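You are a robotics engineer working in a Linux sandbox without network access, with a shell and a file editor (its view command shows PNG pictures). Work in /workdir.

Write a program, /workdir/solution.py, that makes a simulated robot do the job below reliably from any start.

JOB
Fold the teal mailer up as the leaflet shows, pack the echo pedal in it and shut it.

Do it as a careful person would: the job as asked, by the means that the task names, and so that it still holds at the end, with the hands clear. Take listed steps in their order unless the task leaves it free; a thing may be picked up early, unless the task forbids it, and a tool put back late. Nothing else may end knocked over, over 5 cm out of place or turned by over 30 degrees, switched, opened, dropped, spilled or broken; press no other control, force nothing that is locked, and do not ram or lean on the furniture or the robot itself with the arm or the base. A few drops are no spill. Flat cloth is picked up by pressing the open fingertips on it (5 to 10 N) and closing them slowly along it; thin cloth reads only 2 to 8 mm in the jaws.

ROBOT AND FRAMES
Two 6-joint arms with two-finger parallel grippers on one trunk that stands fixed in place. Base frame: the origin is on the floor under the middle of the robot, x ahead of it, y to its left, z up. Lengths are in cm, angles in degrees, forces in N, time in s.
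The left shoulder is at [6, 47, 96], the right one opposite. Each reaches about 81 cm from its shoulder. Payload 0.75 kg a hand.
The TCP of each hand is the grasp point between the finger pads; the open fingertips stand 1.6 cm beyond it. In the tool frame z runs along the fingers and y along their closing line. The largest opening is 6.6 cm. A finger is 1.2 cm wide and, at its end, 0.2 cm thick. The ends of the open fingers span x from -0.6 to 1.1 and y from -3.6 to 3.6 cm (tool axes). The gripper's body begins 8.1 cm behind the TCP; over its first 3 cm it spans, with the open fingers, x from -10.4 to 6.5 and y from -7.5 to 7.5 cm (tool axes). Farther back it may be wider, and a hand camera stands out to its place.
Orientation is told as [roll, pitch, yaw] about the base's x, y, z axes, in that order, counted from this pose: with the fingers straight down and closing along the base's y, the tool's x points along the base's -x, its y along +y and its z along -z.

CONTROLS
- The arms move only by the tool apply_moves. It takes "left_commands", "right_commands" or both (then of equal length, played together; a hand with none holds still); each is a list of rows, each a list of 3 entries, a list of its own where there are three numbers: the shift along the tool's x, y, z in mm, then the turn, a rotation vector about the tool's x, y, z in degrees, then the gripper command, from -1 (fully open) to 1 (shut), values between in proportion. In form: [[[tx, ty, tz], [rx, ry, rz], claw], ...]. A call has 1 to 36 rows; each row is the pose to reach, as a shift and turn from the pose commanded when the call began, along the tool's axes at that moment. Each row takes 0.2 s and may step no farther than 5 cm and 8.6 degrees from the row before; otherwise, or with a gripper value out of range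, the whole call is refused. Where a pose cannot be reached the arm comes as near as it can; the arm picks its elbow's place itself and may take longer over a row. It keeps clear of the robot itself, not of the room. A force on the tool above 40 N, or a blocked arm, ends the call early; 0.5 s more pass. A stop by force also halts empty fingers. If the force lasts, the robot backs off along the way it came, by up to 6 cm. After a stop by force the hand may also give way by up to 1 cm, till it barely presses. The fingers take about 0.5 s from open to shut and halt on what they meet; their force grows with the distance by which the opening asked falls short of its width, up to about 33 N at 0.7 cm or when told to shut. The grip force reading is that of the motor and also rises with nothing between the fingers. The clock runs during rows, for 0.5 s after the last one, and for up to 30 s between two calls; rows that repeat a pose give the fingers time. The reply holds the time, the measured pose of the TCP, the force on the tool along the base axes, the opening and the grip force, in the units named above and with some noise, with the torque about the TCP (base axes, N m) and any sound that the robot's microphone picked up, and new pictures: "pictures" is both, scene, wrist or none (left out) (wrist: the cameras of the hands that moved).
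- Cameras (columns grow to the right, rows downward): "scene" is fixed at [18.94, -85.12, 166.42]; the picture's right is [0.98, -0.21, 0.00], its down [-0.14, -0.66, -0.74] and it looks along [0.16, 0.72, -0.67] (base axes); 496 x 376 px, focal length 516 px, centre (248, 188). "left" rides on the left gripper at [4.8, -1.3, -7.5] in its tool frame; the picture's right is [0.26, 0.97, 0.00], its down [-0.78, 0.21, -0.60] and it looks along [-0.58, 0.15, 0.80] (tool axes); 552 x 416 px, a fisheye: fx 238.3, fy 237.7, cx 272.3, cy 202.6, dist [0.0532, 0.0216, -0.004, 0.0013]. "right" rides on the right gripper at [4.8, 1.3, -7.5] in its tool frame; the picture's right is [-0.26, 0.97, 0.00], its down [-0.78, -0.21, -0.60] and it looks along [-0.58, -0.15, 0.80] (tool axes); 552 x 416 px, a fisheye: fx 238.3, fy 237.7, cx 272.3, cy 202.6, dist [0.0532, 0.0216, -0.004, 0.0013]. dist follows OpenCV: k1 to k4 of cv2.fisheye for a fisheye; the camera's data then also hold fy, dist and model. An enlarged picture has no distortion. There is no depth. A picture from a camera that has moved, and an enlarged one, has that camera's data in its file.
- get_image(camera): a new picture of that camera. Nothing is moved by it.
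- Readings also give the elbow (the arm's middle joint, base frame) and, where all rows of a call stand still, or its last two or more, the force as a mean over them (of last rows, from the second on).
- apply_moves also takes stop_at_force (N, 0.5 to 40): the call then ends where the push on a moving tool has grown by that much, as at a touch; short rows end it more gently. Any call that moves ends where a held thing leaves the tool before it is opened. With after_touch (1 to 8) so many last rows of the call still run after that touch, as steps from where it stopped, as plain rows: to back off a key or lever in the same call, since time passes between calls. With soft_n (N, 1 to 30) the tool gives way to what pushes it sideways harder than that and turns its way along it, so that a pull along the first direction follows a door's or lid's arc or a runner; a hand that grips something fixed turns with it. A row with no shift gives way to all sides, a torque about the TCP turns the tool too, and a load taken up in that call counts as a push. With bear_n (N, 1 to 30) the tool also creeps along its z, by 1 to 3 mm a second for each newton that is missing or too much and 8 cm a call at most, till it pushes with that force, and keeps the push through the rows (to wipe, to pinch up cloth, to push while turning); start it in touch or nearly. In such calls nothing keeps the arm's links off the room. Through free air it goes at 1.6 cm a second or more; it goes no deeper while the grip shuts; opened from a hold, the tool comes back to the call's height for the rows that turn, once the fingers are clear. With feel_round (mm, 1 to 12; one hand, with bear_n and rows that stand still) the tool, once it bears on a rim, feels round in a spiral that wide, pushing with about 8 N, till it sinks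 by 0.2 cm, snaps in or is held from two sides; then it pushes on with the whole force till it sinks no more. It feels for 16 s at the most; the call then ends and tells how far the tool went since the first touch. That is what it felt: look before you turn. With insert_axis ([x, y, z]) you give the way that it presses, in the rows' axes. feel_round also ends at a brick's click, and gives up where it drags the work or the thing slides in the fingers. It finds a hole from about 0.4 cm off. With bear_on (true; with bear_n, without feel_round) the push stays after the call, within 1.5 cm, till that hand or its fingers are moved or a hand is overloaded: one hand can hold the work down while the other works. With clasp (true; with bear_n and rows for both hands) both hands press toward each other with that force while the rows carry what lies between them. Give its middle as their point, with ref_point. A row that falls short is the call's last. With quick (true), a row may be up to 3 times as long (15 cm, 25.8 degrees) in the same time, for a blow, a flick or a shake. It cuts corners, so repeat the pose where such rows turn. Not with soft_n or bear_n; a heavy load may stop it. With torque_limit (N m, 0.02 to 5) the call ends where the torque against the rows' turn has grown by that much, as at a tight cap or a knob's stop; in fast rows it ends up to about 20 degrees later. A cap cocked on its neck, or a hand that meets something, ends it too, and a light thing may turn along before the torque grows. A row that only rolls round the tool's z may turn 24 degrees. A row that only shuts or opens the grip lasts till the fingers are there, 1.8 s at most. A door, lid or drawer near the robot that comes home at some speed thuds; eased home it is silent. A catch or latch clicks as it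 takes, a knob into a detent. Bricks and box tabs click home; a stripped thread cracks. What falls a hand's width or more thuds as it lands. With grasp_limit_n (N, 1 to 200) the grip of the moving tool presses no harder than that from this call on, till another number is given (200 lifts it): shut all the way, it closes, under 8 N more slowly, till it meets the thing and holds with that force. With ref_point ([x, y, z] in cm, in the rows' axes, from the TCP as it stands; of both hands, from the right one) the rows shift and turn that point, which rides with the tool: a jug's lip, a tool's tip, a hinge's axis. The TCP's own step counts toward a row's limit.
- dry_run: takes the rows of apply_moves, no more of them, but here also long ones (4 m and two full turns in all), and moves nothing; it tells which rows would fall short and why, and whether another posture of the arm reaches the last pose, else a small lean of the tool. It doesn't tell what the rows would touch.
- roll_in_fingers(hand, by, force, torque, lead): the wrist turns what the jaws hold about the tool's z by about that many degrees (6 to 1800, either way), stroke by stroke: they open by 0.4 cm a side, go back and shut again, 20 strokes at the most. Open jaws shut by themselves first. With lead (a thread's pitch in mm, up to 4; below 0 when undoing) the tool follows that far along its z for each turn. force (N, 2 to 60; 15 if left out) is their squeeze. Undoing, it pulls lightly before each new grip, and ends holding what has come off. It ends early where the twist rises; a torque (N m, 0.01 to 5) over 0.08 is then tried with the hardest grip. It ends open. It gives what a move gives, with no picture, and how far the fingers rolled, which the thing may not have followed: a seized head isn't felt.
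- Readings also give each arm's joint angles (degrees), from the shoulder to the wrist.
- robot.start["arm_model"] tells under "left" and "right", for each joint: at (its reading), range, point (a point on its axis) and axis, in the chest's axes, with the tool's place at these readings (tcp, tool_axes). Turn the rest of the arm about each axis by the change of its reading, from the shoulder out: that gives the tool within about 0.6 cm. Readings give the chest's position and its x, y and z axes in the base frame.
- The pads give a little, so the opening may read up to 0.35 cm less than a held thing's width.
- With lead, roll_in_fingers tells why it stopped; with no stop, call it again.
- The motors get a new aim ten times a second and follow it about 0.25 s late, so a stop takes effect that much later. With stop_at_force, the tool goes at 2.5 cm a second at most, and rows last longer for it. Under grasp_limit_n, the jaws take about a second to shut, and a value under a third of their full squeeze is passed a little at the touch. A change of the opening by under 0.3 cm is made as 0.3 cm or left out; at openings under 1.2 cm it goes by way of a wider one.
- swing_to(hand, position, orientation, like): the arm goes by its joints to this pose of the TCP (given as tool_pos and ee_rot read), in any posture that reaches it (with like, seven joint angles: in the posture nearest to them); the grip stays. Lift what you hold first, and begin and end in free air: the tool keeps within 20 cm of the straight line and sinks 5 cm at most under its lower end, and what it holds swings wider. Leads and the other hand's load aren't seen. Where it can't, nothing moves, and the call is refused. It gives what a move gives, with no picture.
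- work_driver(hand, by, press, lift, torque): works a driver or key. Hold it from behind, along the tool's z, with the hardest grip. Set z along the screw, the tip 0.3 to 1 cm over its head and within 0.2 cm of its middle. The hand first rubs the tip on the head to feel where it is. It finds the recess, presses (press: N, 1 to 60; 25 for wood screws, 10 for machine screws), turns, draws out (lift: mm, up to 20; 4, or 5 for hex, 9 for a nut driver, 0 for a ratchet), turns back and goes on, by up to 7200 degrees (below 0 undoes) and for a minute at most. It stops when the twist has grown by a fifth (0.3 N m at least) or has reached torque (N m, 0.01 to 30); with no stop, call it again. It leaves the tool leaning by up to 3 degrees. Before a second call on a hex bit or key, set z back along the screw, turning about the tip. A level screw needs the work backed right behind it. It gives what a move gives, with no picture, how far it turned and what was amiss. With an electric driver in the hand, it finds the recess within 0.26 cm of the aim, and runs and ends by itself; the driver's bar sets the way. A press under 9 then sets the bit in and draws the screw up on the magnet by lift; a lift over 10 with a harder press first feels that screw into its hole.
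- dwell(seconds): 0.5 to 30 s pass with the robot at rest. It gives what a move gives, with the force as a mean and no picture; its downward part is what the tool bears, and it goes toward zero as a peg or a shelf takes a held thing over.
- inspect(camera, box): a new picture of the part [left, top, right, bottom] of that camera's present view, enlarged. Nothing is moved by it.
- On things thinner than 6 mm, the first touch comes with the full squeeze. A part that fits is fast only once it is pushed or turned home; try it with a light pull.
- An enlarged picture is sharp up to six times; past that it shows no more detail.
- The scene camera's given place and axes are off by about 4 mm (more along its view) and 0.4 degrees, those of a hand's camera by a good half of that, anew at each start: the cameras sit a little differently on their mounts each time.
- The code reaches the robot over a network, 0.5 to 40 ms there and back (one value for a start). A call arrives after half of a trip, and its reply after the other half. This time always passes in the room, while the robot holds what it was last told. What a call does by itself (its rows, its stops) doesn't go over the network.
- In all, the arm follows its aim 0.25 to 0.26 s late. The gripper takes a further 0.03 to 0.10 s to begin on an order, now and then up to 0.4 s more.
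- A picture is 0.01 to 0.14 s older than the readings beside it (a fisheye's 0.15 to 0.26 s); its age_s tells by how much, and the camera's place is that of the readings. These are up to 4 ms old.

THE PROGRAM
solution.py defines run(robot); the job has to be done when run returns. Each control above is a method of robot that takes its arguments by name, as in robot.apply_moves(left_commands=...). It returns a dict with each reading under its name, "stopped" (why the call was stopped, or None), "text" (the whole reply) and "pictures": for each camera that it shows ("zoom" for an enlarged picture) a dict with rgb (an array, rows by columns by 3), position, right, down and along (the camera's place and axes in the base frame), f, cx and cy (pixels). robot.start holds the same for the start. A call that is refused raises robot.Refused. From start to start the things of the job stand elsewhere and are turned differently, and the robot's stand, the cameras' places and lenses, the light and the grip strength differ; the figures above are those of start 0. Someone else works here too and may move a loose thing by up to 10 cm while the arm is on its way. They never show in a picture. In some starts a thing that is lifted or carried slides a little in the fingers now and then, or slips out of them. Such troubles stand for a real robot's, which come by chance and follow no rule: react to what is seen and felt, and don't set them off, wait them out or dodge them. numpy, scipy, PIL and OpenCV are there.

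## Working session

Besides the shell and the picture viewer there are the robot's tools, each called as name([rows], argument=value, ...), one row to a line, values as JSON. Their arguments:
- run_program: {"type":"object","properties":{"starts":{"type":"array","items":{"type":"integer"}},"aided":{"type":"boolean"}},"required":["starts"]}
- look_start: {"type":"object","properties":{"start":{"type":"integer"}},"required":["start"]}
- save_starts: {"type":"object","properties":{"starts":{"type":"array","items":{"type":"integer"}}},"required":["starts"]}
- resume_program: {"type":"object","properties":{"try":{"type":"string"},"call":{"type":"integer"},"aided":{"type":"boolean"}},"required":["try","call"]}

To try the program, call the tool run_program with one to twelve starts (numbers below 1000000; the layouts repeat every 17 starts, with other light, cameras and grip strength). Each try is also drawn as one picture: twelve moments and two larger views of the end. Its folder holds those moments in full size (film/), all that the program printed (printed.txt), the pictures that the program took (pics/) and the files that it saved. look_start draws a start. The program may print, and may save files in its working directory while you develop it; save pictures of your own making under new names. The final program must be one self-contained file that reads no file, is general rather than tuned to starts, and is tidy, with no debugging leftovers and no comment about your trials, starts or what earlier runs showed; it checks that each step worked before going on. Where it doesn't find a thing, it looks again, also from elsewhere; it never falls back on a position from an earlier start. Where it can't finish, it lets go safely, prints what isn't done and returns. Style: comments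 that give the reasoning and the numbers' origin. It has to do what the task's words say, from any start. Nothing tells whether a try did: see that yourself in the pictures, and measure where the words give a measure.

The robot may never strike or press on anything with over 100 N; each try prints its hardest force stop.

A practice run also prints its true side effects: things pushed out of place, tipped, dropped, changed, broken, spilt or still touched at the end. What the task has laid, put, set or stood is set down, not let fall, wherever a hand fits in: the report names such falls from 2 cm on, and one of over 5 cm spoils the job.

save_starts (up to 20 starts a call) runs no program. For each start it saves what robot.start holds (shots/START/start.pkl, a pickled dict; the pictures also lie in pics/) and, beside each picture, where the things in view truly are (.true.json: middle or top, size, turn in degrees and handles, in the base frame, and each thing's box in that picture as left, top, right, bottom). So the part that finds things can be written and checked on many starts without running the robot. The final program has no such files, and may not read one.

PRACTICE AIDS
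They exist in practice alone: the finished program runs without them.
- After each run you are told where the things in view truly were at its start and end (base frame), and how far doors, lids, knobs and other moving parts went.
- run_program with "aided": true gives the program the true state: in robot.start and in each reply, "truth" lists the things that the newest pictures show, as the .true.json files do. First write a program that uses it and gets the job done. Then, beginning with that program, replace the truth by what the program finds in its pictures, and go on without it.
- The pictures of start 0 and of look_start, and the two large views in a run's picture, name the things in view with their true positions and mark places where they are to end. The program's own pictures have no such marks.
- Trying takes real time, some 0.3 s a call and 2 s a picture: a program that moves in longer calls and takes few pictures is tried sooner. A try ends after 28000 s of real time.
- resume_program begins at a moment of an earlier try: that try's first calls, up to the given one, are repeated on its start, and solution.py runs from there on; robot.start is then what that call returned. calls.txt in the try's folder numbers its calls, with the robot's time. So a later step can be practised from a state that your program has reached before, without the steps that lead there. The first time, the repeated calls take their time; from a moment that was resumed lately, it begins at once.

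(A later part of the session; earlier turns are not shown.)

```bash
cd /workdir && cat src/e_job.py
```

```text
# ----------------------------------------------------------------------------- moves

NO_PUSH = np.zeros(3)
TOWARD_LID = {"back": 1, "front": -1}


def lean(hand, out=0.0, back=0.0, roll=0.0):
    """Tool axes in the mailer's frame: rolled about the fingers, then leaned outward and toward the lid."""
    s = SIDE[hand]
    direction = np.array([np.tan(np.radians(back)), s * np.tan(np.radians(out)), 1.0])
    axis = np.cross(UP, direction)
    return rot(unit(axis) * np.degrees(np.arctan(np.linalg.norm(axis)))) @ rot((0, 0, s * roll)) @ DOWN


def drawn_back(pose, distance):
    return (pose[0] - distance * pose[1][:, 2], *pose[1:3], NO_PUSH)


class Moves:
    """What the hands do to the mailer. Points are (u, v, height) in its frame, in cm."""

    def __init__(self, robot):
        self.robot, self.hands = robot, Hands(robot)
        self.scene_error = np.zeros(6)
        self.mailer = self.pedal = None
        self.clicks = collections.Counter()   # heard while each side wall was being rolled

    def views(self, cameras=("left", "right", "scene")):
        return [View(self.robot.get_image(camera=name)["pictures"][name], self.hands.arms.get(name), self.scene_error)
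                for name in cameras]

    def confirm(self):
        """A last look before the hands go down: someone may have moved the mailer while they were on their way."""
        mailer, found, sought = fit(self.views(), self.mailer, freedom(self.mailer), (8, 5, 3))
        self.log("confirm", np.linalg.norm(mailer.place - self.mailer.place).round(2), (found.sum() / sought.sum()).round(2))
        if np.linalg.norm(mailer.place - self.mailer.place) > 0.6 or found.sum() < 0.35 * sought.sum():
            raise Moved()

    def pose(self, hand, point, axes, opening=0.0, finger=0, push=NO_PUSH):
        """A path's entry, from the mailer's frame. finger: the outer (1) or inner (-1) fingertip goes to the point."""
        axes = self.mailer.axes @ axes
        tip = self.mailer.world(point) - finger * SIDE[hand] * opening / 2 * axes[:, 1]
        return tip, axes, opening, self.mailer.axes @ push

    def on(self, name, angle, flat):
        """Where a point of the flat panel is, in the mailer's frame, once its crease is at that angle."""
        return self.mailer.local(self.mailer.folded({name: angle}).point(name, flat))

    def fingertip(self, hand, finger=0):
        tip, axes = self.hands[hand].pose()
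        return self.mailer.local(tip + finger * SIDE[hand] * self.hands[hand].width / 2 * axes[:, 1])

    def go(self, hand, path, **options):
        self.hands.play({hand: path}, **options)

    def wait(self, seconds):
        self.hands.take(self.robot.dwell(seconds=seconds))

    def travel(self, goals, **options):
        """Through free air: the fingertips go straight, and the wrist turns as its joints would, within their ranges."""
        paths = {}
        for hand, (tip, axes, opening, _) in goals.items():
            arm = self.hands[hand]
            if not arm.sure:
                self.hands.swing(hand, *arm.goal[:2])
            a, b = arm.solve(*arm.goal[:2])[0], arm.solve(tip, axes)[0]
            paths[hand] = [(arm.goal[0] + f * (tip - arm.goal[0]), arm.chain(a + f * (b - a))[1],
                            arm.goal[2] + f * (opening - arm.goal[2]), NO_PUSH) for f in np.linspace(0, 1, 5)[1:]]
        self.hands.play(paths, speed=20, turn_speed=40, **options)

    def park(self, *hands):
        self.travel({hand: self.pose(hand, (0, SIDE[hand] * 24, 16), lean(hand, 35, 0, -20), MAX_OPEN) for hand in hands})

    def back_off(self, hand, distance=5.0):
        return drawn_back(self.hands[hand].goal, distance)

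    def release(self, hand, distance=5.0):
        """Straight up first: a fingertip that leaves sideways takes the card along."""
        tip, axes, opening = self.hands[hand].goal
        return [(tip, axes, opening, NO_PUSH), (tip + UP, axes, opening, NO_PUSH), drawn_back((tip + UP, axes, opening), distance)]

    def holds_card(self, hand):
        return self.hands[hand].width > 0.08

    def check_grip(self, *hands):
        if not all(map(self.holds_card, hands)):
            raise Stopped("no card between the fingers")

    # --- sliding and holding

    def drag(self, place, heading):
        """Slide the mailer over the table under the fingertips of both hands."""
        start = self.mailer
        end = Mailer([*place, start.place[2]], heading, start.angles)

        def pressing(hand, mailer, height, u, v, back):
            axes = rot((0, 0, mailer.heading / 2)) @ lean(hand, 28, back)
            return mailer.world((u, SIDE[hand] * v, height)), axes, 0.0, NO_PUSH

        def ease(hand, way):
            poses = [pressing(hand, mailer, height, *way)[:2] for mailer in (start, end) for height in (0, 9)]
            return min(0.8, *(min(self.hands[hand].spare(*pose), (pose[0][0] - 24) / 4) for pose in poses))
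        ways = [(0.0, v, back) for v in (13.5, 19.0) for back in (0, 10, -10, -20)]
        if start.angles["back"] < 15:
            ways = [(8.6, 12.0, 10)] + ways + [(17.0, v, back) for v in (7.5, 11.0) for back in (10, -10)]
        way = {hand: max(ways, key=lambda way: ease(hand, way)) for hand in HANDS}

        def both(mailer, height):
            return {hand: pressing(hand, mailer, height, *way[hand]) for hand in HANDS}
        self.travel(both(start, 9.0))
        self.confirm()
        self.hands.play({hand: [pose] for hand, pose in both(start, 1.5).items()})
        last = both(start, CARD)
        self.hands.play({hand: [(*pose[:3], -4 * UP)] for hand, pose in last.items()}, speed=4, rest=0)
        paths = {hand: [] for hand in HANDS}
        for f in np.linspace(0, 1, 7)[1:]:
            self.mailer = Mailer(start.place + f * (end.place - start.place), start.heading + f * (heading - start.heading),
                                 start.angles)
            now = both(self.mailer, CARD)
            for hand in HANDS:
                paths[hand].append((*now[hand][:3], 4 * unit(now[hand][0] - last[hand][0]) - 4 * UP))
            last = now
        self.hands.play(paths, speed=5)
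        self.hands.play({hand: self.release(hand, 6) for hand in HANDS})
        self.park(*HANDS)

    def pull(self, place, heading):
        """Slide the box by its front wall, with both hands."""
        def both(*steps):
            return {hand: [self.on_front(hand, *step, lift=1.0, v=5.8) for step in steps] for hand in HANDS}
        self.travel({hand: path[0] for hand, path in both((4.0, 5.0)).items()})
        self.confirm()
        self.hands.play(both((4.0,), (), ()), speed=8)
        self.check_grip(*HANDS)
        self.mailer = Mailer([*place, self.mailer.place[2]], heading, self.mailer.angles)
        self.hands.play(both(()), speed=5, turn_speed=15)
        self.hands.play(both((3.0,), (3.0, 5.0)))

    def hold(self, hand, point, axes, force=14.0):
        """Pin the card to the table with the outer fingertip."""
        def at(height, push=0.0):
            return self.pose(hand, (*point, height), axes, 1.2, 1, -push * UP)
        self.travel({hand: drawn_back(at(1.3), 6)})
        self.confirm()
        self.go(hand, [at(1.3)])
        self.go(hand, [at(CARD), at(CARD, force)], speed=4, rest=0)

    def on_front(self, hand, opening=0.0, out=0.0, lift=0.0, press=0.0, v=4.5):
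        """The hand's pose as it holds the front wall by its faces."""
        axes = lean(hand, 25, 0, -90)
        point = np.array([-5.9 + 0.1 * lift, SIDE[hand] * v, 2.4 + lift]) - out * axes[:, 2]
        return self.pose(hand, point, axes, opening, push=-press * UP)

    # --- front and back wall

    def prise(self, hand, name, edge, axes, bite=1.1, to=50.0):
        """Lift a flat panel by its cut edge: a fingertip pushes on the edge and friction takes it up the arc."""
        edge, inward = np.array([*edge, 0.0]), np.cross(PANELS[name].axis, UP)

        def at(point):
            return self.pose(hand, point, axes, MAX_OPEN, 1)
        self.travel({hand: at(edge - 1.2 * inward + 5 * UP)})
        self.go(hand, [at(edge - 1.2 * inward + 1.2 * UP)])
        self.go(hand, [at(edge - 1.2 * inward - 0.5 * UP)], speed=3)
        low = (self.fingertip(hand, 1)[2] - 0.2) * UP
        self.log("table", hand, low[2] + 0.2)
        self.go(hand, [at(edge - 1.0 * inward + low), at(edge + 0.8 * inward + low)], speed=3)
        self.go(hand, [at(self.on(name, a, edge + bite * inward) + low) for a in np.linspace(0, to, 7)[1:]], speed=4)
        self.note("up", hand)
        self.go(hand, [at(self.on(name, to, edge - 1.5 * inward)), at(edge - 2.0 * inward + 3 * UP)], speed=8)

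    def on_ear(self, hand, wall, angles, opening=0.0, slant=37.0):
        """The hand's pose as it holds an ear by its faces, with the wall and the ear at these angles."""
        name, s, t = f"{hand} {wall} ear", SIDE[hand], TOWARD_LID[wall]
        turn, shift = self.mailer.folded({wall: angles[0], name: angles[1]}).frames()[name]
        z, x = np.array([-t * sin(slant), -s * cos(slant), 0]), np.array([t * cos(slant), -s * sin(slant), 0])
        return shift + turn @ (t * 9.0, s * 12.4, CARD / 2), turn @ np.column_stack([x, np.cross(z, x), z]), opening, NO_PUSH

    def raise_wall(self, wall, hand="left", to=150.0):
        other, s, t = OTHER[hand], SIDE[hand], TOWARD_LID[wall]
        ear = f"{hand} {wall} ear"
        self.park(hand)
        self.hold(other, (t * 8.3, -s * 4.5), lean(other, 20, 8))
        axes = self.on_ear(hand, wall, (0, 45))[1]
        upper = axes[:, 1] * np.sign(axes[2, 1])

        def under(v, z, opening=MAX_OPEN):
            return self.mailer.world((t * (9.0 + 0.15 * (v - 12)), s * v, z)) + opening / 2 * upper, axes, opening, NO_PUSH
        if self.mailer.angles[ear] < 15:
            self.prise(hand, ear, (t * 8.3, s * 15.0), lean(hand, 28))
            self.go(hand, [self.back_off(hand, 4)])
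        self.travel({hand: under(16.5, 5)})
        self.go(hand, [under(16, 0.8)], speed=8)
        self.go(hand, [under(13.8, 0.8), under(13.3, 1.9), under(12.5, 2.8), under(11.6, 2.1, 4.0)]
                + [self.on_ear(hand, wall, (0, 45), opening) for opening in (1, 0, 0)], speed=5)
        self.note("clamped", hand)
        self.go(other, self.release(other, 8))
        self.park(other)
        end = (0, 45)
        if self.holds_card(hand):
            def at(a):
                return self.on_ear(hand, wall, (a, np.interp(a, (0, 30, 90, 150), (45, 32, 0, -24))))
            self.go(hand, [at(a) for a in np.linspace(10, to, 11)], speed=6)
            self.wait(6)
            self.note("folded", hand)
            self.go(hand, [at(a) for a in (135, 120, 105, 90)], speed=6)
            self.mailer, end = self.mailer.folded({wall: 84}), (90, 0)
        self.go(hand, [self.on_ear(hand, wall, end, 3.0), drawn_back(self.on_ear(hand, wall, end, 3.0), 8)])
        self.park(hand)

    # --- ears

    def fold_ear(self, hand, wall, to=154.0):
        name, s, other = f"{hand} {wall} ear", SIDE[hand], OTHER[hand]

        def at(a):
            if wall == "back":
                axes, point = lean(hand, 56, -np.interp(a, (60, 150), (0, 28))), (8.4, s * 13.6, -0.5)
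            else:
                axes, point = lean(hand, 15, -10, 90), (-8.6, s * 13.5, -1.1)
            return self.pose(hand, self.on(name, a, point), axes)
        # An ear that is not yet folded may be seen edge-on, and then seems up to 16 degrees farther in than it is.
        start = self.mailer.angles[name] - (18 if wall == "back" else 25)
        self.park(hand)
        self.hold(other, (0.0, -s * 13.5), lean(other, 30))
        self.travel({hand: drawn_back(at(start), 7)})
        self.go(hand, [at(start)], speed=8)
        self.go(hand, [at(a) for a in np.linspace(start, to, 13)[1:]], speed=5)
        self.wait(4)
        self.note(name, hand)
        self.go(hand, [at(a) for a in np.linspace(to, 70, 6)[1:]], speed=6)
        self.go(hand, [self.back_off(hand, 9)])
        self.mailer = self.mailer.folded({name: 88})
        self.park(hand)
        self.go(other, self.release(other, 8))

    # --- side walls

    def raise_side(self, hand):
        other, s, u = OTHER[hand], SIDE[hand], -3.0
        up, down = self.on_front(other, lift=3.0), self.on_front(other)

        def low(v, z):
            return self.pose(hand, (u, s * v, z), lean(hand, 45), MAX_OPEN, 1)

        def behind(a):
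            point = self.on(hand + " outer", a, (u, s * 19.0, -0.1))
            return self.pose(hand, point, lean(hand, np.interp(a, (20, 75), (45, 30))), MAX_OPEN, 1)
        self.travel({hand: low(24.5, 8)})
        self.hands.play({hand: [low(23.5, 0.8), low(20.0, 0.8)], other: [up, up]}, speed=8)
        self.check_grip(other)
        self.note("under", hand)
        self.hands.play({hand: [behind(12), behind(20)], other: [down, self.on_front(other, press=10)]}, speed=4)
        self.go(hand, [behind(a) for a in np.linspace(30, 84, 6)], speed=6)
        self.wait(2)
        self.note("raised", hand)
        self.go(hand, [behind(60), behind(40), low(22, 9)], speed=8)

    def straighten(self, hand):
        def at(u, v):
            return self.pose(hand, (u, SIDE[hand] * v, 12.5), lean(hand, 60))
        self.travel({hand: at(3, 21)})
        self.go(hand, [at(15, 19), at(15, 10)], speed=12)
        self.go(hand, [at(5, 10)], speed=6)
        self.note("back", hand)
        self.go(hand, [at(9, 10), at(9, 19)], speed=8)

    def roll_side(self, hand):
        s, u = SIDE[hand], -2.2

        def at(v, z, out, opening):
            return self.pose(hand, (u, s * v, z), lean(hand, out, np.interp(out, (8, 30), (-13, 0))), opening, 1)

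        def astride(z, opening, out=0.0, press=0.0):
            return self.pose(hand, (u, s * 9.5, z), lean(hand, out, -13), opening, push=-press * UP)
        self.travel({hand: at(23, 10, 45, 2)})
        self.note("ready", hand)
        self.go(hand, [at(22, 2, 55, 2)], speed=12)
        # (outer fingertip's v and height, lean, opening)
        steps = [(17, 1.7, 55, 2), (14.0, 2.0, 55, 3.2), (12.3, 3.4, 55, 4.5), (10.5, 4.2, 55, 5.3), (10.2, 4.3, 45, 5.3),
                 (10.1, 4.3, 30, 5.0), (10.1, 4.3, 15, 4.7), (10.1, 4.2, 3, 4.5)]
        self.go(hand, [at(*step) for step in steps], speed=5)
        self.note("over", hand)
        self.go(hand, [at(10.1, 3.0, 2, 3.9), at(10.1, 2.3, 1, 3.4), at(10.1, 0.8, 0, 3.2)], speed=4)
        self.go(hand, [at(10.1, 0.8, -3, 2.4), astride(1.2, 1.6, -4), astride(1.8, 0.7, -4), astride(2.0, 0.7, -4)], speed=3)
        self.note("shut", hand)
        self.go(hand, [astride(1.6, 0.7), astride(1.2, 0.7, 0, 14)], speed=1.5, rest=3)
        self.note("slid", hand)
        self.go(hand, [astride(1.0, 1.3, 0, 3), astride(1.0, 2.5), astride(7.5, 2.5)])

    def seat_side(self, hand):
        def top(z, press=0.0):
            return self.pose(hand, (-1.5, SIDE[hand] * 9.25, z), lean(hand, 0, -15), push=-press * UP)
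        self.travel({hand: top(8)})
        self.go(hand, [top(6.3), top(5.8, 12)], speed=4, rest=3)
        self.note("pressed", hand)
        self.go(hand, [top(6.0), top(10)])

    def fold_side(self, hand):
        other = OTHER[hand]
        self.park(hand)
        self.travel({other: self.on_front(other, 4.0, 7.0)})
        self.confirm()
        self.go(other, [self.on_front(other, 4.0), self.on_front(other), self.on_front(other)], speed=8)
        self.check_grip(other)
        if self.mailer.angles[hand + " outer"] < 25:
            self.raise_side(hand)
        else:
            self.go(other, [self.on_front(other, press=10)], speed=4)
        if self.mailer.angles["back"] < (76 if self.mailer.rolled(other) else 81):
            self.straighten(hand)
        heard = self.hands.clicks
        try:
            self.roll_side(hand)
            self.seat_side(hand)
        finally:
            self.clicks[hand] += self.hands.clicks - heard
        self.go(other, [self.on_front(other, 3.0), self.on_front(other, 3.0, 8.0)])
        self.mailer = self.mailer.folded({f"{hand} {part}": 90 for part in ("outer", "top", "inner")})

    # --- pedal

    def look_down(self, hand, place):
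        """Bring the hand's camera over a spot of the table, and look for the pedal."""
        arm = self.hands[hand]
        way = unit((*(place - arm.shoulder)[:2], 0))
        axes = rot((0, 0, np.degrees(np.arctan2(way[1], way[0])))) @ lean(hand, 0, -22)
        self.travel({hand: (place - 10 * way + 17 * UP, axes, MAX_OPEN, NO_PUSH)}, rest=2)
        return find_pedal(self.views((hand, "scene")), place[2])

    def seek_pedal(self):
        """Look where the pedal was last seen, then over the rest of the table. Returns the hand on its side."""
        spots = [self.mailer.place * UP + (x, y, 0) for y in (-22, 22) for x in (55, 38)] + [self.mailer.place]
        for place in ([self.pedal[0]] if self.pedal else []) + spots:
            hand = "left" if self.mailer.local(place)[1] > 9 else "right"
            self.park(*HANDS)
            if pedal := self.look_down(hand, place):
                self.pedal = pedal
                return "left" if self.mailer.local(pedal[0])[1] > 9 else "right"
        raise GiveUp("pack the pedal, which is not to be seen")

    def pedal_grasp(self, hand):
        """The hand's axes on the pedal, and over the box, that leave the arm most to spare in both places."""
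        arm, (place, heading), best = self.hands[hand], self.pedal, (-np.inf,)
        for turn, roll, tilt, out in itertools.product((0, 180), (-90, 90), range(-30, 31, 5), (15, 22, 30, 38)):
            axes, in_box = rot((0, 0, heading + turn)) @ lean(hand, out, tilt, roll), lean(hand, out, -4, roll)
            spare = min(arm.spare(place + 1.3 * UP, axes), arm.spare(place + 7 * UP, axes),
                        arm.spare(self.mailer.world((-1, 0, 2)), self.mailer.axes @ in_box))
            best = max(best, (min(spare, 1.0) - 0.02 * abs(tilt) - 0.004 * out, axes, in_box), key=lambda option: option[0])
        self.log("grasp", best[0])
        return best[1:]

    def holds_pedal(self, hand):
        return 2.5 < self.hands[hand].width < 5.5 and self.hands[hand].command[2] == 0

    def take_pedal(self, hand):
        """Take it across its middle, clear of knobs and footswitch. Returns the hand's axes for the box."""
        for _ in range(4):
            (place, heading), (axes, in_box) = self.pedal, self.pedal_grasp(hand)
            self.travel({hand: drawn_back((place + 1.2 * UP, axes, MAX_OPEN), 8)}, rest=2)
            self.pedal = find_pedal(self.views((hand,)), place[2])
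            self.log("pedal", place, heading, self.pedal)
            if self.pedal is None:
                break
            if np.linalg.norm(self.pedal[0] - place) < 1.2 and abs(wrap(self.pedal[1] - heading, 180)) < 10:
                axes = rot((0, 0, wrap(self.pedal[1] - heading, 180))) @ axes
                tip = self.pedal[0] + max(1.2, 0.5 + MAX_OPEN / 2 * abs(axes[2, 1])) * UP
                self.go(hand, [(tip, axes, MAX_OPEN, NO_PUSH)], speed=8)
                self.go(hand, [(tip, axes, 0.0, NO_PUSH)] * 2)
                self.log("width", self.hands[hand].width)
                if self.holds_pedal(hand):
                    return in_box
                self.go(hand, [(tip, axes, MAX_OPEN, NO_PUSH)])
                break
        raise Moved()

    def carry(self, hand, path, **options):
        self.go(hand, path, carrying=True, **options)
        if not self.holds_pedal(hand):
            raise Stopped("the pedal slipped out")

    def lift_pedal(self, hand):
        """Only as high as needed, so that it would not fall far: over the walls, or just off the table."""
        tip, axes, _ = self.hands[hand].goal
        u, v, _ = self.mailer.local(tip)
        self.carry(hand, [(tip + (7.8 if abs(u) < 12 and abs(v) < 16 else 2.3) * UP, axes, 0.0, NO_PUSH)], speed=6)

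    def set_pedal_down(self, hand, place, axes):
        """Lower it till the ground bears it, and open only a little: in the box there is not much room."""
        tip = place + 1.2 * UP
        self.carry(hand, [(tip + UP, axes, 0.0, NO_PUSH)], speed=8)
        self.carry(hand, [(tip, axes, 0.0, -4 * UP)], speed=3)
        self.note("down", hand)
        self.go(hand, [(tip, axes, 5.0, NO_PUSH)] * 2 + [drawn_back((tip, axes, 5.0), 6.5)], speed=8)

    def put_pedal_aside(self, hand):
        """Set the pedal that the hand holds down at the table's side, beyond the hands' ways round the mailer."""
        tip, axes, _ = self.hands[hand].goal
        place = self.mailer.place * UP + (55, 29 * SIDE[hand], 0)
        self.carry(hand, [(np.array([*place[:2], tip[2]]), axes, 0.0, NO_PUSH)])
        self.set_pedal_down(hand, place, axes)
        self.pedal = place, self.pedal[1]

    def pedal_in_the_way(self):
        """Whether it lies where the hands' bodies sweep low beside the mailer, or where the flat lid is slid."""
        x, y, _ = pedal_points(*self.pedal).T
        return (x < np.select([abs(y) > 36, abs(y) > 17, abs(y) > 12], [0, 46.5, 52], 61)).any()

    def clear_the_way(self):
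        hand = self.seek_pedal()
        if self.pedal_in_the_way():
            self.take_pedal(hand)
            self.lift_pedal(hand)
            self.put_pedal_aside(hand)

    def pack(self):
        hand = self.seek_pedal()
        axes = self.take_pedal(hand)

        def at(u, v, z):
            return self.pose(hand, (u, SIDE[hand] * v, z), axes)
        self.lift_pedal(hand)
        u, v, z = self.mailer.local(self.hands[hand].goal[0])
        if z < 5:
            # Round the upright lid, if the pedal lay behind it, and low till beside the box.
            if u > 0 and abs(v) < 16:
                self.travel({hand: at(u, 24, z)}, carrying=True)
            self.travel({hand: at(-2.5, 22, z)}, carrying=True)
            self.note("carried", hand)
            self.carry(hand, [at(-2.5, 17, 9)])
        self.carry(hand, [at(-2.5, 2, 9), at(-0.6, 0, 7.5)])
        self.set_pedal_down(hand, *at(-0.6, 0, CARD)[:2])
        self.go(hand, [self.pose(hand, (-4, SIDE[hand] * 5, 12), axes, 5.0)], speed=8)

    # --- wings, flap and lid

    def on_flap(self, hand, angle, opening=0.0):
        """The hand's pose as it holds the tuck flap by its faces, with the flap at that angle."""
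        s, slant = SIDE[hand], 21 if hand == "left" else 40
        turn, shift = self.mailer.folded({"flap": angle}).frames()["flap"]
        z, x = np.array([-cos(slant), -s * sin(slant), 0]), np.array([-sin(slant), s * cos(slant), 0])
        return shift + turn @ (25.8, s * 3.0, CARD / 2), turn @ np.column_stack([x, np.cross(z, x), z]), opening, NO_PUSH

    def hold_flap(self, hand):
        angle = self.mailer.angles["flap"]
        self.travel({hand: drawn_back(self.on_flap(hand, angle, 5.0), 6)})
        self.confirm()
        self.go(hand, [self.on_flap(hand, angle, opening) for opening in (5.0, 0, 0)], speed=8)
        self.check_grip(hand)

    def let_flap_go(self, hand):
        loose = self.on_flap(hand, self.mailer.angles["flap"], 3.0)
        self.go(hand, [self.on_flap(hand, self.mailer.angles["flap"]), loose, drawn_back(loose, 6)], speed=8)

    def fold_wing(self, hand, to=160.0):
        name, s = hand + " wing", SIDE[hand]

        def at(a):
            return self.pose(hand, self.on(name, a, (18.0, s * 12.4, -0.4)), lean(hand, 56, -np.interp(a, (60, 150), (0, 35))))
        start = self.mailer.angles[name] - 18
        self.hold_flap(OTHER[hand])
        self.park(hand)
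        self.travel({hand: drawn_back(at(start), 7)})
        self.go(hand, [at(start)], speed=8)
        self.go(hand, [at(a) for a in np.linspace(start, to, 13)[1:]], speed=5)
        self.wait(4)
        self.note(name, hand)
        self.go(hand, [at(a) for a in np.linspace(to, 75, 6)[1:]], speed=6)
        self.go(hand, [self.back_off(hand, 7)])
        self.let_flap_go(OTHER[hand])
        self.mailer = self.mailer.folded({name: 89})

    def fold_flap(self, hand="left", to=102.0):
        self.park(OTHER[hand])
        self.hold_flap(hand)
        self.go(hand, [self.on_flap(hand, a) for a in np.linspace(self.mailer.angles["flap"], to, 9)], speed=6)
        self.wait(3)
        self.note("flap", hand)
        self.go(hand, [self.on_flap(hand, a) for a in (90, 75)], speed=6)
        self.mailer = self.mailer.folded({"flap": 58})
        self.let_flap_go(hand)

    def on_corner(self, hand, lid, flap, down=3.5, slant=-5.0, push=NO_PUSH):
        """The hand's pose with one fingertip on the lid and the other that far down the flap, at these angles."""
        s = SIDE[hand]
        box = self.mailer.folded({"back": 90, "lid": lid, "flap": flap})
        a = box.point("lid", (np.interp(flap, (60, 110), (20.5, 19.0)), -s * 4.0, 0))
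        b = box.point("flap", (22.9 + down, -s * 4.0, 0))
        y, outward = s * unit(a - b), np.cross(box.axes[:, 1], unit(b - a))
        z = -cos(slant) * outward - sin(slant) * s * box.axes[:, 1]
        tip = (a + b) / 2 + 0.5 * abs(sin(slant)) * outward
        return tip, np.column_stack([np.cross(y, z), y, z]), np.linalg.norm(b - a), box.axes @ push

    def on_back(self, hand, v=4.5, gap=0.0, height=0.0):
        """The hand's pose with both fingertips against the outside of the back wall."""
        s, out, slant = SIDE[hand], 50, 24
        y = np.array([0, cos(out), -s * sin(out)])
        z = -np.array([sin(slant), s * cos(slant) * sin(out), cos(slant) * cos(out)])
        return self.pose(hand, (6.15 + gap, s * v, 3.0 + height), np.column_stack([np.cross(y, z), y, z]), 4.5)

    def shut(self, hand="left"):
        """One hand brings the lid down and tucks the flap in; the other one keeps the box from sliding back."""
        other = OTHER[hand]
        lid, flap = min(self.mailer.angles["lid"] + self.mailer.angles["back"] - 90, 50), self.mailer.angles["flap"]
        way_in = [self.on_back(other, 15, 2, 5), self.on_back(other, 8.5, 1.5, 1), self.on_back(other, gap=1)]

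        def above(a, bend, height=0.0):
            # Only the fingertip on the flap touches: it pushes straight down, so the box stays where it is.
            tip, axes, opening, push = self.on_corner(hand, max(a, 45), bend, slant=np.interp(a, (0, 50), (30, -5)))
            now, later = (self.mailer.folded({"back": 90, "lid": b, "flap": bend}).point("flap", (26.4, 0, 0))
                          for b in (a, max(a, 45)))
            return tip + now - later + height * UP, axes, opening, push
        self.park(*HANDS)
        self.travel({other: way_in[0], hand: above(lid, flap, 3.0)})
        self.confirm()
        self.go(other, way_in[1:])
        self.go(other, [self.on_back(other)], speed=3)
        shift = min(self.fingertip(other, 1)[0], self.fingertip(other, -1)[0]) - 6.4
        self.log("shift", shift)
        self.mailer = Mailer(self.mailer.world((shift, 0, 0)), self.mailer.heading, self.mailer.angles)
        self.go(hand, [above(lid, flap, 1.0)], speed=8)
        self.go(hand, [above(a, 72) for a in np.linspace(lid, 50, 7)], speed=4)
        self.note("lid", hand)
        tuck = np.array([3.0, 0, 0])
        self.go(hand, [self.on_corner(hand, 50, a, push=tuck) for a in np.linspace(80, 120, 5)], speed=4)
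        self.note("tuck", hand)
        self.go(hand, [self.on_corner(hand, *a, push=tuck) for a in ((57, 120), (64, 120, 3.3), (70, 116, 2.7), (75, 112, 2.2))], speed=2)
        self.note("in", hand)
        self.go(hand, [self.on_corner(hand, *a, 2.2) for a in ((77, 90), (79, 70), (81, 45), (83, 20))], speed=3)
        self.go(hand, [self.on_corner(hand, 88, 0), self.on_corner(hand, 91, -10), self.on_corner(hand, 91, -10, push=-5 * UP)], speed=2)
        self.go(other, way_in[::-1])
        self.wait(2)
        self.note("shut", hand)
        self.go(hand, self.release(hand, 7), speed=6)
        self.mailer = self.mailer.folded({"back": 91, "lid": 90, "flap": 89})
```

```bash
cd /workdir && cat src/f_plan.py src/dev.py; grep -h "carry\|lift" runs/041_*/notes.txt | awk '{print $4,$5,$6,$7,$8}' | sort | uniq -c | sort -rn | head -50
```

```text
# ----------------------------------------------------------------------------- the job

TABLE = 74.0   # a first guess at the table's height; the calibration measures it
# The left hand's poses for the calibration (x, y, height; lean), which the right one mirrors. Every joint takes
# widely different angles in them, and the blank stays in view.
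CALIBRATION = [((30, 18, 22), (0, 0, -20)), ((34, 16, 14), (25, -8, 30)), ((32, 14, 14), (30, 15, -50)),
               ((38, 16, 14), (-5, 10, -90)), ((30, 16, 12), (-5, -25, -60)), ((36, 18, 14), (40, -10, -10)),
               ((34, 18, 18), (0, 10, 20))]
# Where the mailer has to lie for each step (x, y, heading).
FOR_BACK_WALL, FOR_FRONT_WALL, FOR_FRONT_EARS, FOR_THE_REST = (31.5, 5, 0), (42, 5, -16), (42, 7, -3), (35, 2, -1)


class Job(Moves):
    def __init__(self, robot):
        super().__init__(robot)
        self.tries, self.packed = collections.Counter(), False

    def calibrate(self):
        """Find the flat blank and, with it as a gauge, the errors of the joints' readings and of the cameras."""
        for hand in HANDS:
            self.hands.swing(hand, np.array([30, SIDE[hand] * 22, TABLE + 24]), lean(hand, 0, 0, -20))
        for _ in range(3):
            views = []
            for (x, y, z), angles in CALIBRATION:
                self.hands.play({hand: [(np.array([x, SIDE[hand] * y, TABLE + z]), lean(hand, *angles), MAX_OPEN, NO_PUSH)]
                                 for hand in HANDS}, rest=2)
                views += self.views(HANDS) if views else self.views()
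            blank = find_blank(views[:3], TABLE) or find_blank(views, TABLE)
            if blank:
                spread = np.array([2, 2, 1, 5] + [0] * len(CREASES))
                self.mailer, found, sought = fit(views, blank, spread, (40, 30, 20, 12, 8, 5, 4, 4), calibrate=True)
                for arm in self.hands.arms.values():
                    arm.goal = arm.pose() + (MAX_OPEN,)
                self.log("cal", found.sum(), (found / np.maximum(sought, 1)).round(2))
                # If the blank was moved meanwhile, some of the views disagree with the others.
                if found.sum() > 1000 and (found > 0.55 * sought - 20).all():
                    self.pedal = find_pedal(views[-4:], self.mailer.place[2]) or find_pedal(views, self.mailer.place[2])
                    return
        raise GiveUp("find the mailer")

    def look(self, before):
        """See what the last step has done. A mailer that is seen badly or far from where it was gets another look."""
        for u, v, z in (-5, 13, 19), (-5, 13, 19), (-3, 9, 24), (0, 18, 22):
            frame = Mailer(np.clip(self.mailer.place, (28, -8, 0), (45, 12, 200)), np.clip(self.mailer.heading, -25, 25))
            self.travel({hand: (frame.world((u, SIDE[hand] * v, z)), frame.axes @ lean(hand, 33, -3, -10), MAX_OPEN, NO_PUSH)
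                         for hand in HANDS}, rest=2)
            views, expected = self.views(), self.mailer
            mailer, share = estimate(views, expected, before)
            self.log("share", round(share, 2))
            if share > 0.45:
                self.mailer = mailer
                if np.linalg.norm(mailer.place - expected.place) < 4:
                    break
        else:
            raise GiveUp("make the mailer out")
        if mailer.angles["lid"] < 25 or not self.packed:
            self.pedal = find_pedal(views, mailer.place[2], self.pedal) or self.pedal
            self.packed = bool(self.pedal) and (abs(mailer.local(pedal_points(*self.pedal))[:, :2]) < (6.5, 10)).all()

    def latched(self, hand):
        """A side wall whose tabs stand on the base looks finished too, so both tabs must have been heard to click."""
        return self.mailer.rolled(hand) and (self.clicks[hand] >= 2 or self.tries[f"roll the {hand} side wall"] >= 3)

    def next_step(self):
        """The first thing that is still to do: its name, where the mailer has to lie for it, and how it is done."""
        angles = self.mailer.angles
        for wall, spot in (("back", FOR_BACK_WALL), ("front", FOR_FRONT_WALL)):
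            if angles[wall] < 55:
                return f"raise the {wall} wall", spot, lambda: self.raise_wall(wall)
        for (wall, spot), hand in itertools.product((("front", FOR_FRONT_EARS), ("back", FOR_THE_REST)), HANDS):
            if angles[f"{hand} {wall} ear"] < 75 and not self.mailer.rolled(hand):
                return f"fold the {hand} {wall} ear", spot, lambda: self.fold_ear(hand, wall)
        for hand in HANDS:
            if not self.latched(hand):
                return f"roll the {hand} side wall", FOR_THE_REST, lambda: self.fold_side(hand)
        if not self.packed:
            return "pack the pedal", FOR_THE_REST, self.pack
        if angles["back"] + angles["lid"] > 172:
            return None
        if angles["lid"] < 25:
            for hand in HANDS:
                if angles[hand + " wing"] < 80:
                    return f"fold the {hand} wing", FOR_THE_REST, lambda: self.fold_wing(hand)
            if angles["flap"] < 40:
                return "fold the tuck flap", FOR_THE_REST, self.fold_flap
        return "shut the lid", FOR_THE_REST, self.shut

    def get_clear(self):
        """Set down or let go of whatever the hands hold, and draw them back."""
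        for hand in HANDS:
            if self.holds_pedal(hand):
                self.lift_pedal(hand)
                self.put_pedal_aside(hand)
        self.hands.play({hand: [(*arm.goal[:2], min(max(arm.width + 0.7, 2.5), MAX_OPEN), NO_PUSH)] for hand, arm in self.hands.arms.items()})
        self.hands.play({hand: self.release(hand, 8) for hand in HANDS}, speed=6)

    def attempt(self, action):
        """Do a step and look at the outcome. After a stop the hands get clear first."""
        before = self.mailer
        for actions in [(action,)] + [(self.get_clear,)] * 4:
            try:
                for step in actions:
                    step()
                return self.look(before)
            except (Stopped, Moved, self.robot.Refused) as why:
                self.log("interrupted", repr(why))
        raise GiveUp("get the hands free")

    def work(self):
        self.calibrate()
        while step := self.next_step():
            name, spot, action = step
            boxed = self.mailer.rolled("left") or self.mailer.rolled("right")
            if not self.packed and name != "pack the pedal" and self.pedal and self.pedal_in_the_way():
                name, action = "move the pedal out of the way", self.clear_the_way
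            elif np.hypot(*(self.mailer.place[:2] - spot[:2])) > 2.2 or abs(self.mailer.heading - spot[2]) > 6:
                move = self.pull if boxed else self.drag
                name, action = "move the mailer to " + name, lambda: move(spot[:2], spot[2])
            self.tries[name] += 1
            self.begin(name)
            if self.tries[name] > 4:
                raise GiveUp(name)
            self.attempt(action)

# ---- development harness
import pickle, os, time, sys
X={}
np.set_printoptions(precision=2, suppress=True, linewidth=200)
TN={'front':'front wall','back':'back wall','lid':'lid','flap':'tuck flap'}
for _h in HANDS:
    for _a,_b in (('outer','outer wall'),('top','wall top'),('inner','inner wall'),('front ear','front ear'),('back ear','back ear'),('wing','lid wing')): TN[_h+' '+_a]=_h+' '+_b
def short(n): return n if ' ' not in n else n[0]+'.'+{'outer':'O','top':'W','inner':'I','front ear':'fe','back ear':'be','wing':'wg'}[n.split(' ',1)[1]]
def true_mailer(truth,prior=None):
    T={t['name']:t for t in truth}; ang=dict(prior.angles) if prior else dict.fromkeys(CREASES,0.); seen=[]
    for n,k in TN.items():
        if 'teal mailer '+k in T: ang[n]=T['teal mailer '+k]['now']; seen.append(n)
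    for par,kids in (('front',['left front ear','right front ear']),('back',['left back ear','right back ear']),('left outer',['left top']),('right outer',['right top']),('lid',['flap','left wing','right wing'])):
        ks=[k for k in kids if k in seen]
        if par in seen or not ks or 'teal mailer' not in T or (par=='lid' and 'back' not in seen): continue
        b=T['teal mailer']; pv=PANELS[ks[0]].pivot.copy()
        if b['tilt']>1: continue
        if 'ear' in ks[0]: pv[0]=8.73*(1 if par=='back' else -1)
        if 'wing' in ks[0]: pv[0]=16.99
        t=T['teal mailer '+TN[ks[0]]]; flat=lambda a: Mailer([*b['centre'][:2],74],b['yaw']+90,{**ang,par:a})
        cost=lambda a: np.sum((flat(a).point(ks[0],pv)-t['pivot'])**2)+(0 if 'outer' in par or ks[0]=='flap' else 100*np.sum((flat(a).frames()[ks[0]][0]@PANELS[ks[0]].axis-t['axis'])**2))
        a=min(range(-30,175,8),key=cost); ang[par]=min(np.arange(a-5,a+5.1,1.),key=cost); seen.append(par)
    m=Mailer([0,0,0],0,ang); A=[];B=[]
    for n in seen:
        if 'teal mailer '+TN[n] in T and all(a in seen for a in ancestors(n)[1:]):
            pv=PANELS[n].pivot.copy()
            if 'ear' in n: pv[0]=8.73*(1 if 'back' in n else -1)
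            if 'wing' in n: pv[0]=16.99
            A.append(m.point(n,pv)[:2]); B.append(T['teal mailer '+TN[n]]['pivot'][:2])
    if len(A)>=3:
        A=np.array(A)@[1,1j];B=np.array(B)@[1,1j]; z=((B-B.mean())*np.conj(A-A.mean())).sum(); z/=abs(z); c=B.mean()-z*A.mean()
        m=Mailer([c.real,c.imag,74],np.degrees(np.angle(z)),ang)
    elif 'teal mailer' in T: m=Mailer([*T['teal mailer']['centre'][:2],74],T['teal mailer']['yaw']+90,ang)
    elif prior: m=prior.folded(ang)
    m.seen=seen; m.tilt=T.get('teal mailer',{}).get('tilt'); return m
def mstr(m):
    seen=getattr(m,'seen',CREASES)
    return f"[{m.place[0]:.2f} {m.place[1]:.2f} h{m.heading:.1f}{' TILT%s'%m.tilt if getattr(m,'tilt',0) else ''}] "+' '.join(f"{short(n)}{a:.0f}{'' if n in seen else '?'}" for n,a in m.angles.items() if abs(a)>=.7)
LOG=open('notes.txt','w',buffering=1)
def log(*a): print(*a,file=LOG); (SIMMODE and print(*a))
SIMMODE=False
class Rec:
    def __init__(s,r,n0=0): s._r=r; s.start=r.start; s.Refused=r.Refused; s.n=n0; s.log=[('start',{},s._strip(r.start))]; s.stops=0
    def _strip(s,rep): return {k:(v if k!='pictures' else {c:{a:x for a,x in p.items() if a!='rgb'} for c,p in v.items()}) for k,v in rep.items()}
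    def __getattr__(s,n):
        f=getattr(s._r,n)
        def g(**k):
            rep=f(**k); s.n+=1; s.log.append((n,k,s._strip(rep)))
            if rep.get('stopped'): log('  STOP',s.n,rep['stopped'][:110]); s.stops+='left the tool' not in rep['stopped']
            if rep.get('heard'): log('  heard',s.n,rep['heard'])
            for l in rep.get('text','').split('\n'):
                if 'short' in l: log('  >>',s.n,l[:200])
            for t in rep.get('truth') or []:
                if t['name']=='echo pedal':
                    old=s.__dict__.get('pedal'); s.pedal=t
                    if old and np.linalg.norm(np.array(old['centre'])-t['centre'])>.5: log('  pedal',s.n,t['centre'],t['yaw'],t['tilt'])
            return rep
        return g
    def dump(s): pickle.dump(s.log,open('log.pkl','wb'))
class Dev(Job):
    bias=np.zeros(3); dh=0.; m0=np.zeros(3); tm=None; said=None; done=(); marks=()
    log=staticmethod(log)
    def truth(s,r=None):
        r=r or s.hands.reply
        if 'sim' in r: s.tm=r['sim']
        elif r.get('truth'): s.tm=true_mailer(r['truth'],s.tm)
        return s.tm
    def snap(s,cam):
        if 'sim' in s.hands.reply: return s.truth()
        return s.truth(s.robot.get_image(camera=cam)) if X.get('notes',1) else None
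    def note(s,t,cam):
        m=s.snap(cam); H=s.hands; p=s.said=s.said or Mailer([0,0,0],0); out=[]
        if m:
            if np.hypot(*(m.place-p.place)[:2])>.25 or abs(m.heading-p.heading)>1: out.append(f"[{m.place[0]:.1f} {m.place[1]:.1f} h{m.heading:.0f}]"); p.place,p.heading=m.place,m.heading
            if getattr(m,'tilt',0): out.append(f'TILT{m.tilt}')
            for n,a in m.angles.items():
                if abs(a-p.angles[n])>=1.5: out.append(f"{short(n)}{a:.0f}"); p.angles[n]=a
        for h in HANDS:
            e=s.mailer.local(H[h].pose()[0])-s.mailer.local(H[h].goal[0])
            if abs(e).max()>.55: out.append(f"{h[0]}{e.round(1)}F{s.F(h)}".replace('  ',' '))
        log('   ',s.robot.n,t,*out,f'w{H[cam].width:.2f}')
    def mark(s,kind,*a): s.marks+=((kind,len(s.robot.log)-1,(s.mailer.place,s.mailer.heading,s.mailer.angles) if s.mailer else None,*a),)
    def views(s,cameras=('left','right','scene')):
        V=Job.views(s,cameras); T={t['name']:t for n,k,r in s.robot.log[-len(cameras):] for t in r.get('truth') or []}
        s.mark(sys._getframe(1).f_code.co_name,cameras); s.truth({'truth':list(T.values())}); return V
    def cal(s,p): return s.m0+rot((0,0,s.dh))@(np.array([p[0],p[1],74.])-s.m0)+s.bias
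    def look(s,before):
        s.tm=s.tm.folded({n:a for n,a in s.mailer.angles.items() if 'ear' not in n}) if s.tm else None
        Job.look(s,before); m,t=s.mailer,s.tm; out=''
        if t:
            d=m.place-s.cal(t.place); out=' ERR'+' '.join(([f"[{d[0]:.2f} {d[1]:.2f} h{m.heading-t.heading-s.dh:.1f}]"] if np.hypot(*d[:2])>.3 or abs(m.heading-t.heading-s.dh)>1 else [])+[f"{short(n)}{t.angles[n]:.0f}" for n in getattr(t,'seen',()) if abs(m.angles[n]-t.angles[n])>7]); s.said=Mailer(t.place,t.heading,t.angles)
        log(s.robot.n,'look',mstr(m)+(out if len(out)>4 else ''),'packed' if s.packed else ''); s.save()
    def begin(s,name): s.done+=(name,); log('==',name,f"t{s.hands.reply['t']:.0f}"); assert s.robot.stops<X.get('stops',6) and len(s.done)<X.get('steps',40)
    def calibrate(s):
        if s.mailer: return
        Job.calibrate(s); m,t=s.mailer,s.tm
        if t: s.bias=m.place-t.place; s.dh=m.heading-t.heading; s.m0=t.place
        log('cal',mstr(m),s.bias,round(s.dh,2),s.pedal); s.save()
    def save(s):
        if 'sim' in s.hands.reply: return
        pickle.dump(({k:v for k,v in s.__dict__.items() if k not in('hands','mailer','tm','said','robot')},{h:a.__dict__ for h,a in s.hands.arms.items()},[(m.place,m.heading,m.angles) for m in (s.mailer,s.tm or s.mailer)],s.robot.__dict__.get('pedal')),open(f'ck{s.robot.n}.pkl','wb'))
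    def load(s,name,n):
        d,arms,ms,s.robot.pedal=pickle.load(open(f'/workdir/runs/{name}/ck{n}.pkl','rb')); s.__dict__.update(d); s.done=s.marks=()
        for h in HANDS: s.hands[h].__dict__.update(arms[h])
        s.mailer,s.tm=[Mailer(*m) for m in ms]; s.robot.n=n
    def F(s,h): return (s.hands[h].force@s.mailer.axes).round().astype(int)
def run(robot):
    global SIMMODE
    SIMMODE='sim' in robot.start
    if 'arm_model' not in robot.start: robot.start.update({k:v for k,v in pickle.load(open('/workdir/shots/7/start.pkl','rb')).items() if k=='arm_model'})
    robot=Rec(robot); J=Dev(robot)
    if SIMMODE:
        def tp(*a):
            p,R=J.hands.reply['sim_pedal']; return np.array([*p[:2],74.]),np.degrees(np.arctan2(R[1,0],R[0,0]))+90
        def tm(): m=J.truth(); return Mailer([*m.place[:2],74],m.heading,m.angles)
        J.views=lambda *a:[]; J.clicks.update(left=2,right=2)
        globals().update(find_pedal=tp,estimate=lambda *a:(tm(),1.),find_blank=lambda *a:tm(),fit=lambda *a,**k:(tm(),np.array([2000]),np.array([2000])))
    try: steps(J); print('DONE',len(J.done))
    except Exception as e:
        import traceback; log(traceback.format_exc()); print('FAIL',repr(e)[:80],len(J.done),J.done[-1:])
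    finally: robot.dump(); pickle.dump(J.marks,open('marks.pkl','wb'))
      4 w4.35 [-0.3 0.3 -0.5] 0
      4 w4.35 [-0.3 0.1 -0.7] 0
      4 w4.35 [-0.2 0.1 -0.7] 1
      4 w4.35 [-0.2 0.1 -0.7] 0
      4 w4.34 [-0. -0. -0.8] 0
      4 w4.34 [ 0. -0.1 -0.8]
      3 w4.35 [-0.5 0.3 -0.6] 0
      3 w4.35 [-0.3 0.1 -0.6] 1
      3 w4.35 [-0.2 0. -0.6] 0
      3 w4.33 [-0.2 -0.1 -1. ]
      3 w4.33 [-0. -0.1 -0.7] 0
      2 w4.37 [-0.5 0. -0.6] 0
      2 w4.37 [-0.4 -0. -0.5] 0
      2 w4.37 [-0.3 -0. -0.3] 1
      2 w4.37 [-0.2 0. -0.5] 0
      2 w4.36 [-0.3 -0.2 -0.8] 0
      2 w4.36 [-0.3 -0.2 -0.6] 0
      2 w4.36 [-0.2 -0.1 -0.7] 0
      2 w4.36 [-0.1 -0.1 -0.7] 0
      2 w4.35 [-0.4 0.3 -0.6] 0
      2 w4.35 [-0.4 0.2 -0.5] 0
      2 w4.35 [-0.3 0.1 -0.7] 1
      2 w4.35 [-0.3 0. -0.6] 0
      2 w4.35 [-0.2 0.1 -0.6] 1
      2 w4.35 [-0.2 0.1 -0.5] 1
      2 w4.34 [-0.1 -0. -0.9] 0
      2 w4.34 [ 0. -0.1 -0.9]
      2 w4.33 [-0.2 -0. -0.6] 0
      2 w4.33 [-0. -0.1 -0.8] 0
      2 w4.33 [ 0.2 0.1 -0.9]
      2 w4.33 [ 0. -0.1 -0.8]
      1 w4.37 [-0.5 -0.1 -0.6] 0
      1 w4.37 [-0.5 -0. -0.6] 0
      1 w4.37 [-0.3 -0. -0.6] 1
      1 w4.37 [-0.3 -0. -0.4] 1
      1 w4.37 [-0.2 0.1 -0.4] 0
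      1 w4.37 [-0.2 0. -0.3] 1
      1 w4.37 [-0.2 -0.1 -0.5] 1
      1 w4.37 [-0.2 -0. -0.6] 1
      1 w4.37 [-0.2 -0. -0.5] 0
      1 w4.37 [-0.2 -0. -0.3] 1
      1 w4.36 [-0.4 -0.1 -0.6] 0
      1 w4.36 [-0.3 -0.2 -0.7] 0
      1 w4.36 [-0.3 -0.1 -0.9] 0
      1 w4.36 [-0.3 -0.1 -0.6] 0
      1 w4.36 [-0.2 -0.2 -0.8] 0
      1 w4.36 [-0.2 -0.2 -0.7] 0
      1 w4.36 [-0.2 -0.2 -0.6] 0
      1 w4.36 [-0.1 -0.2 -0.7] 1
      1 w4.36 [-0.1 -0.1 -0.6] 0
```

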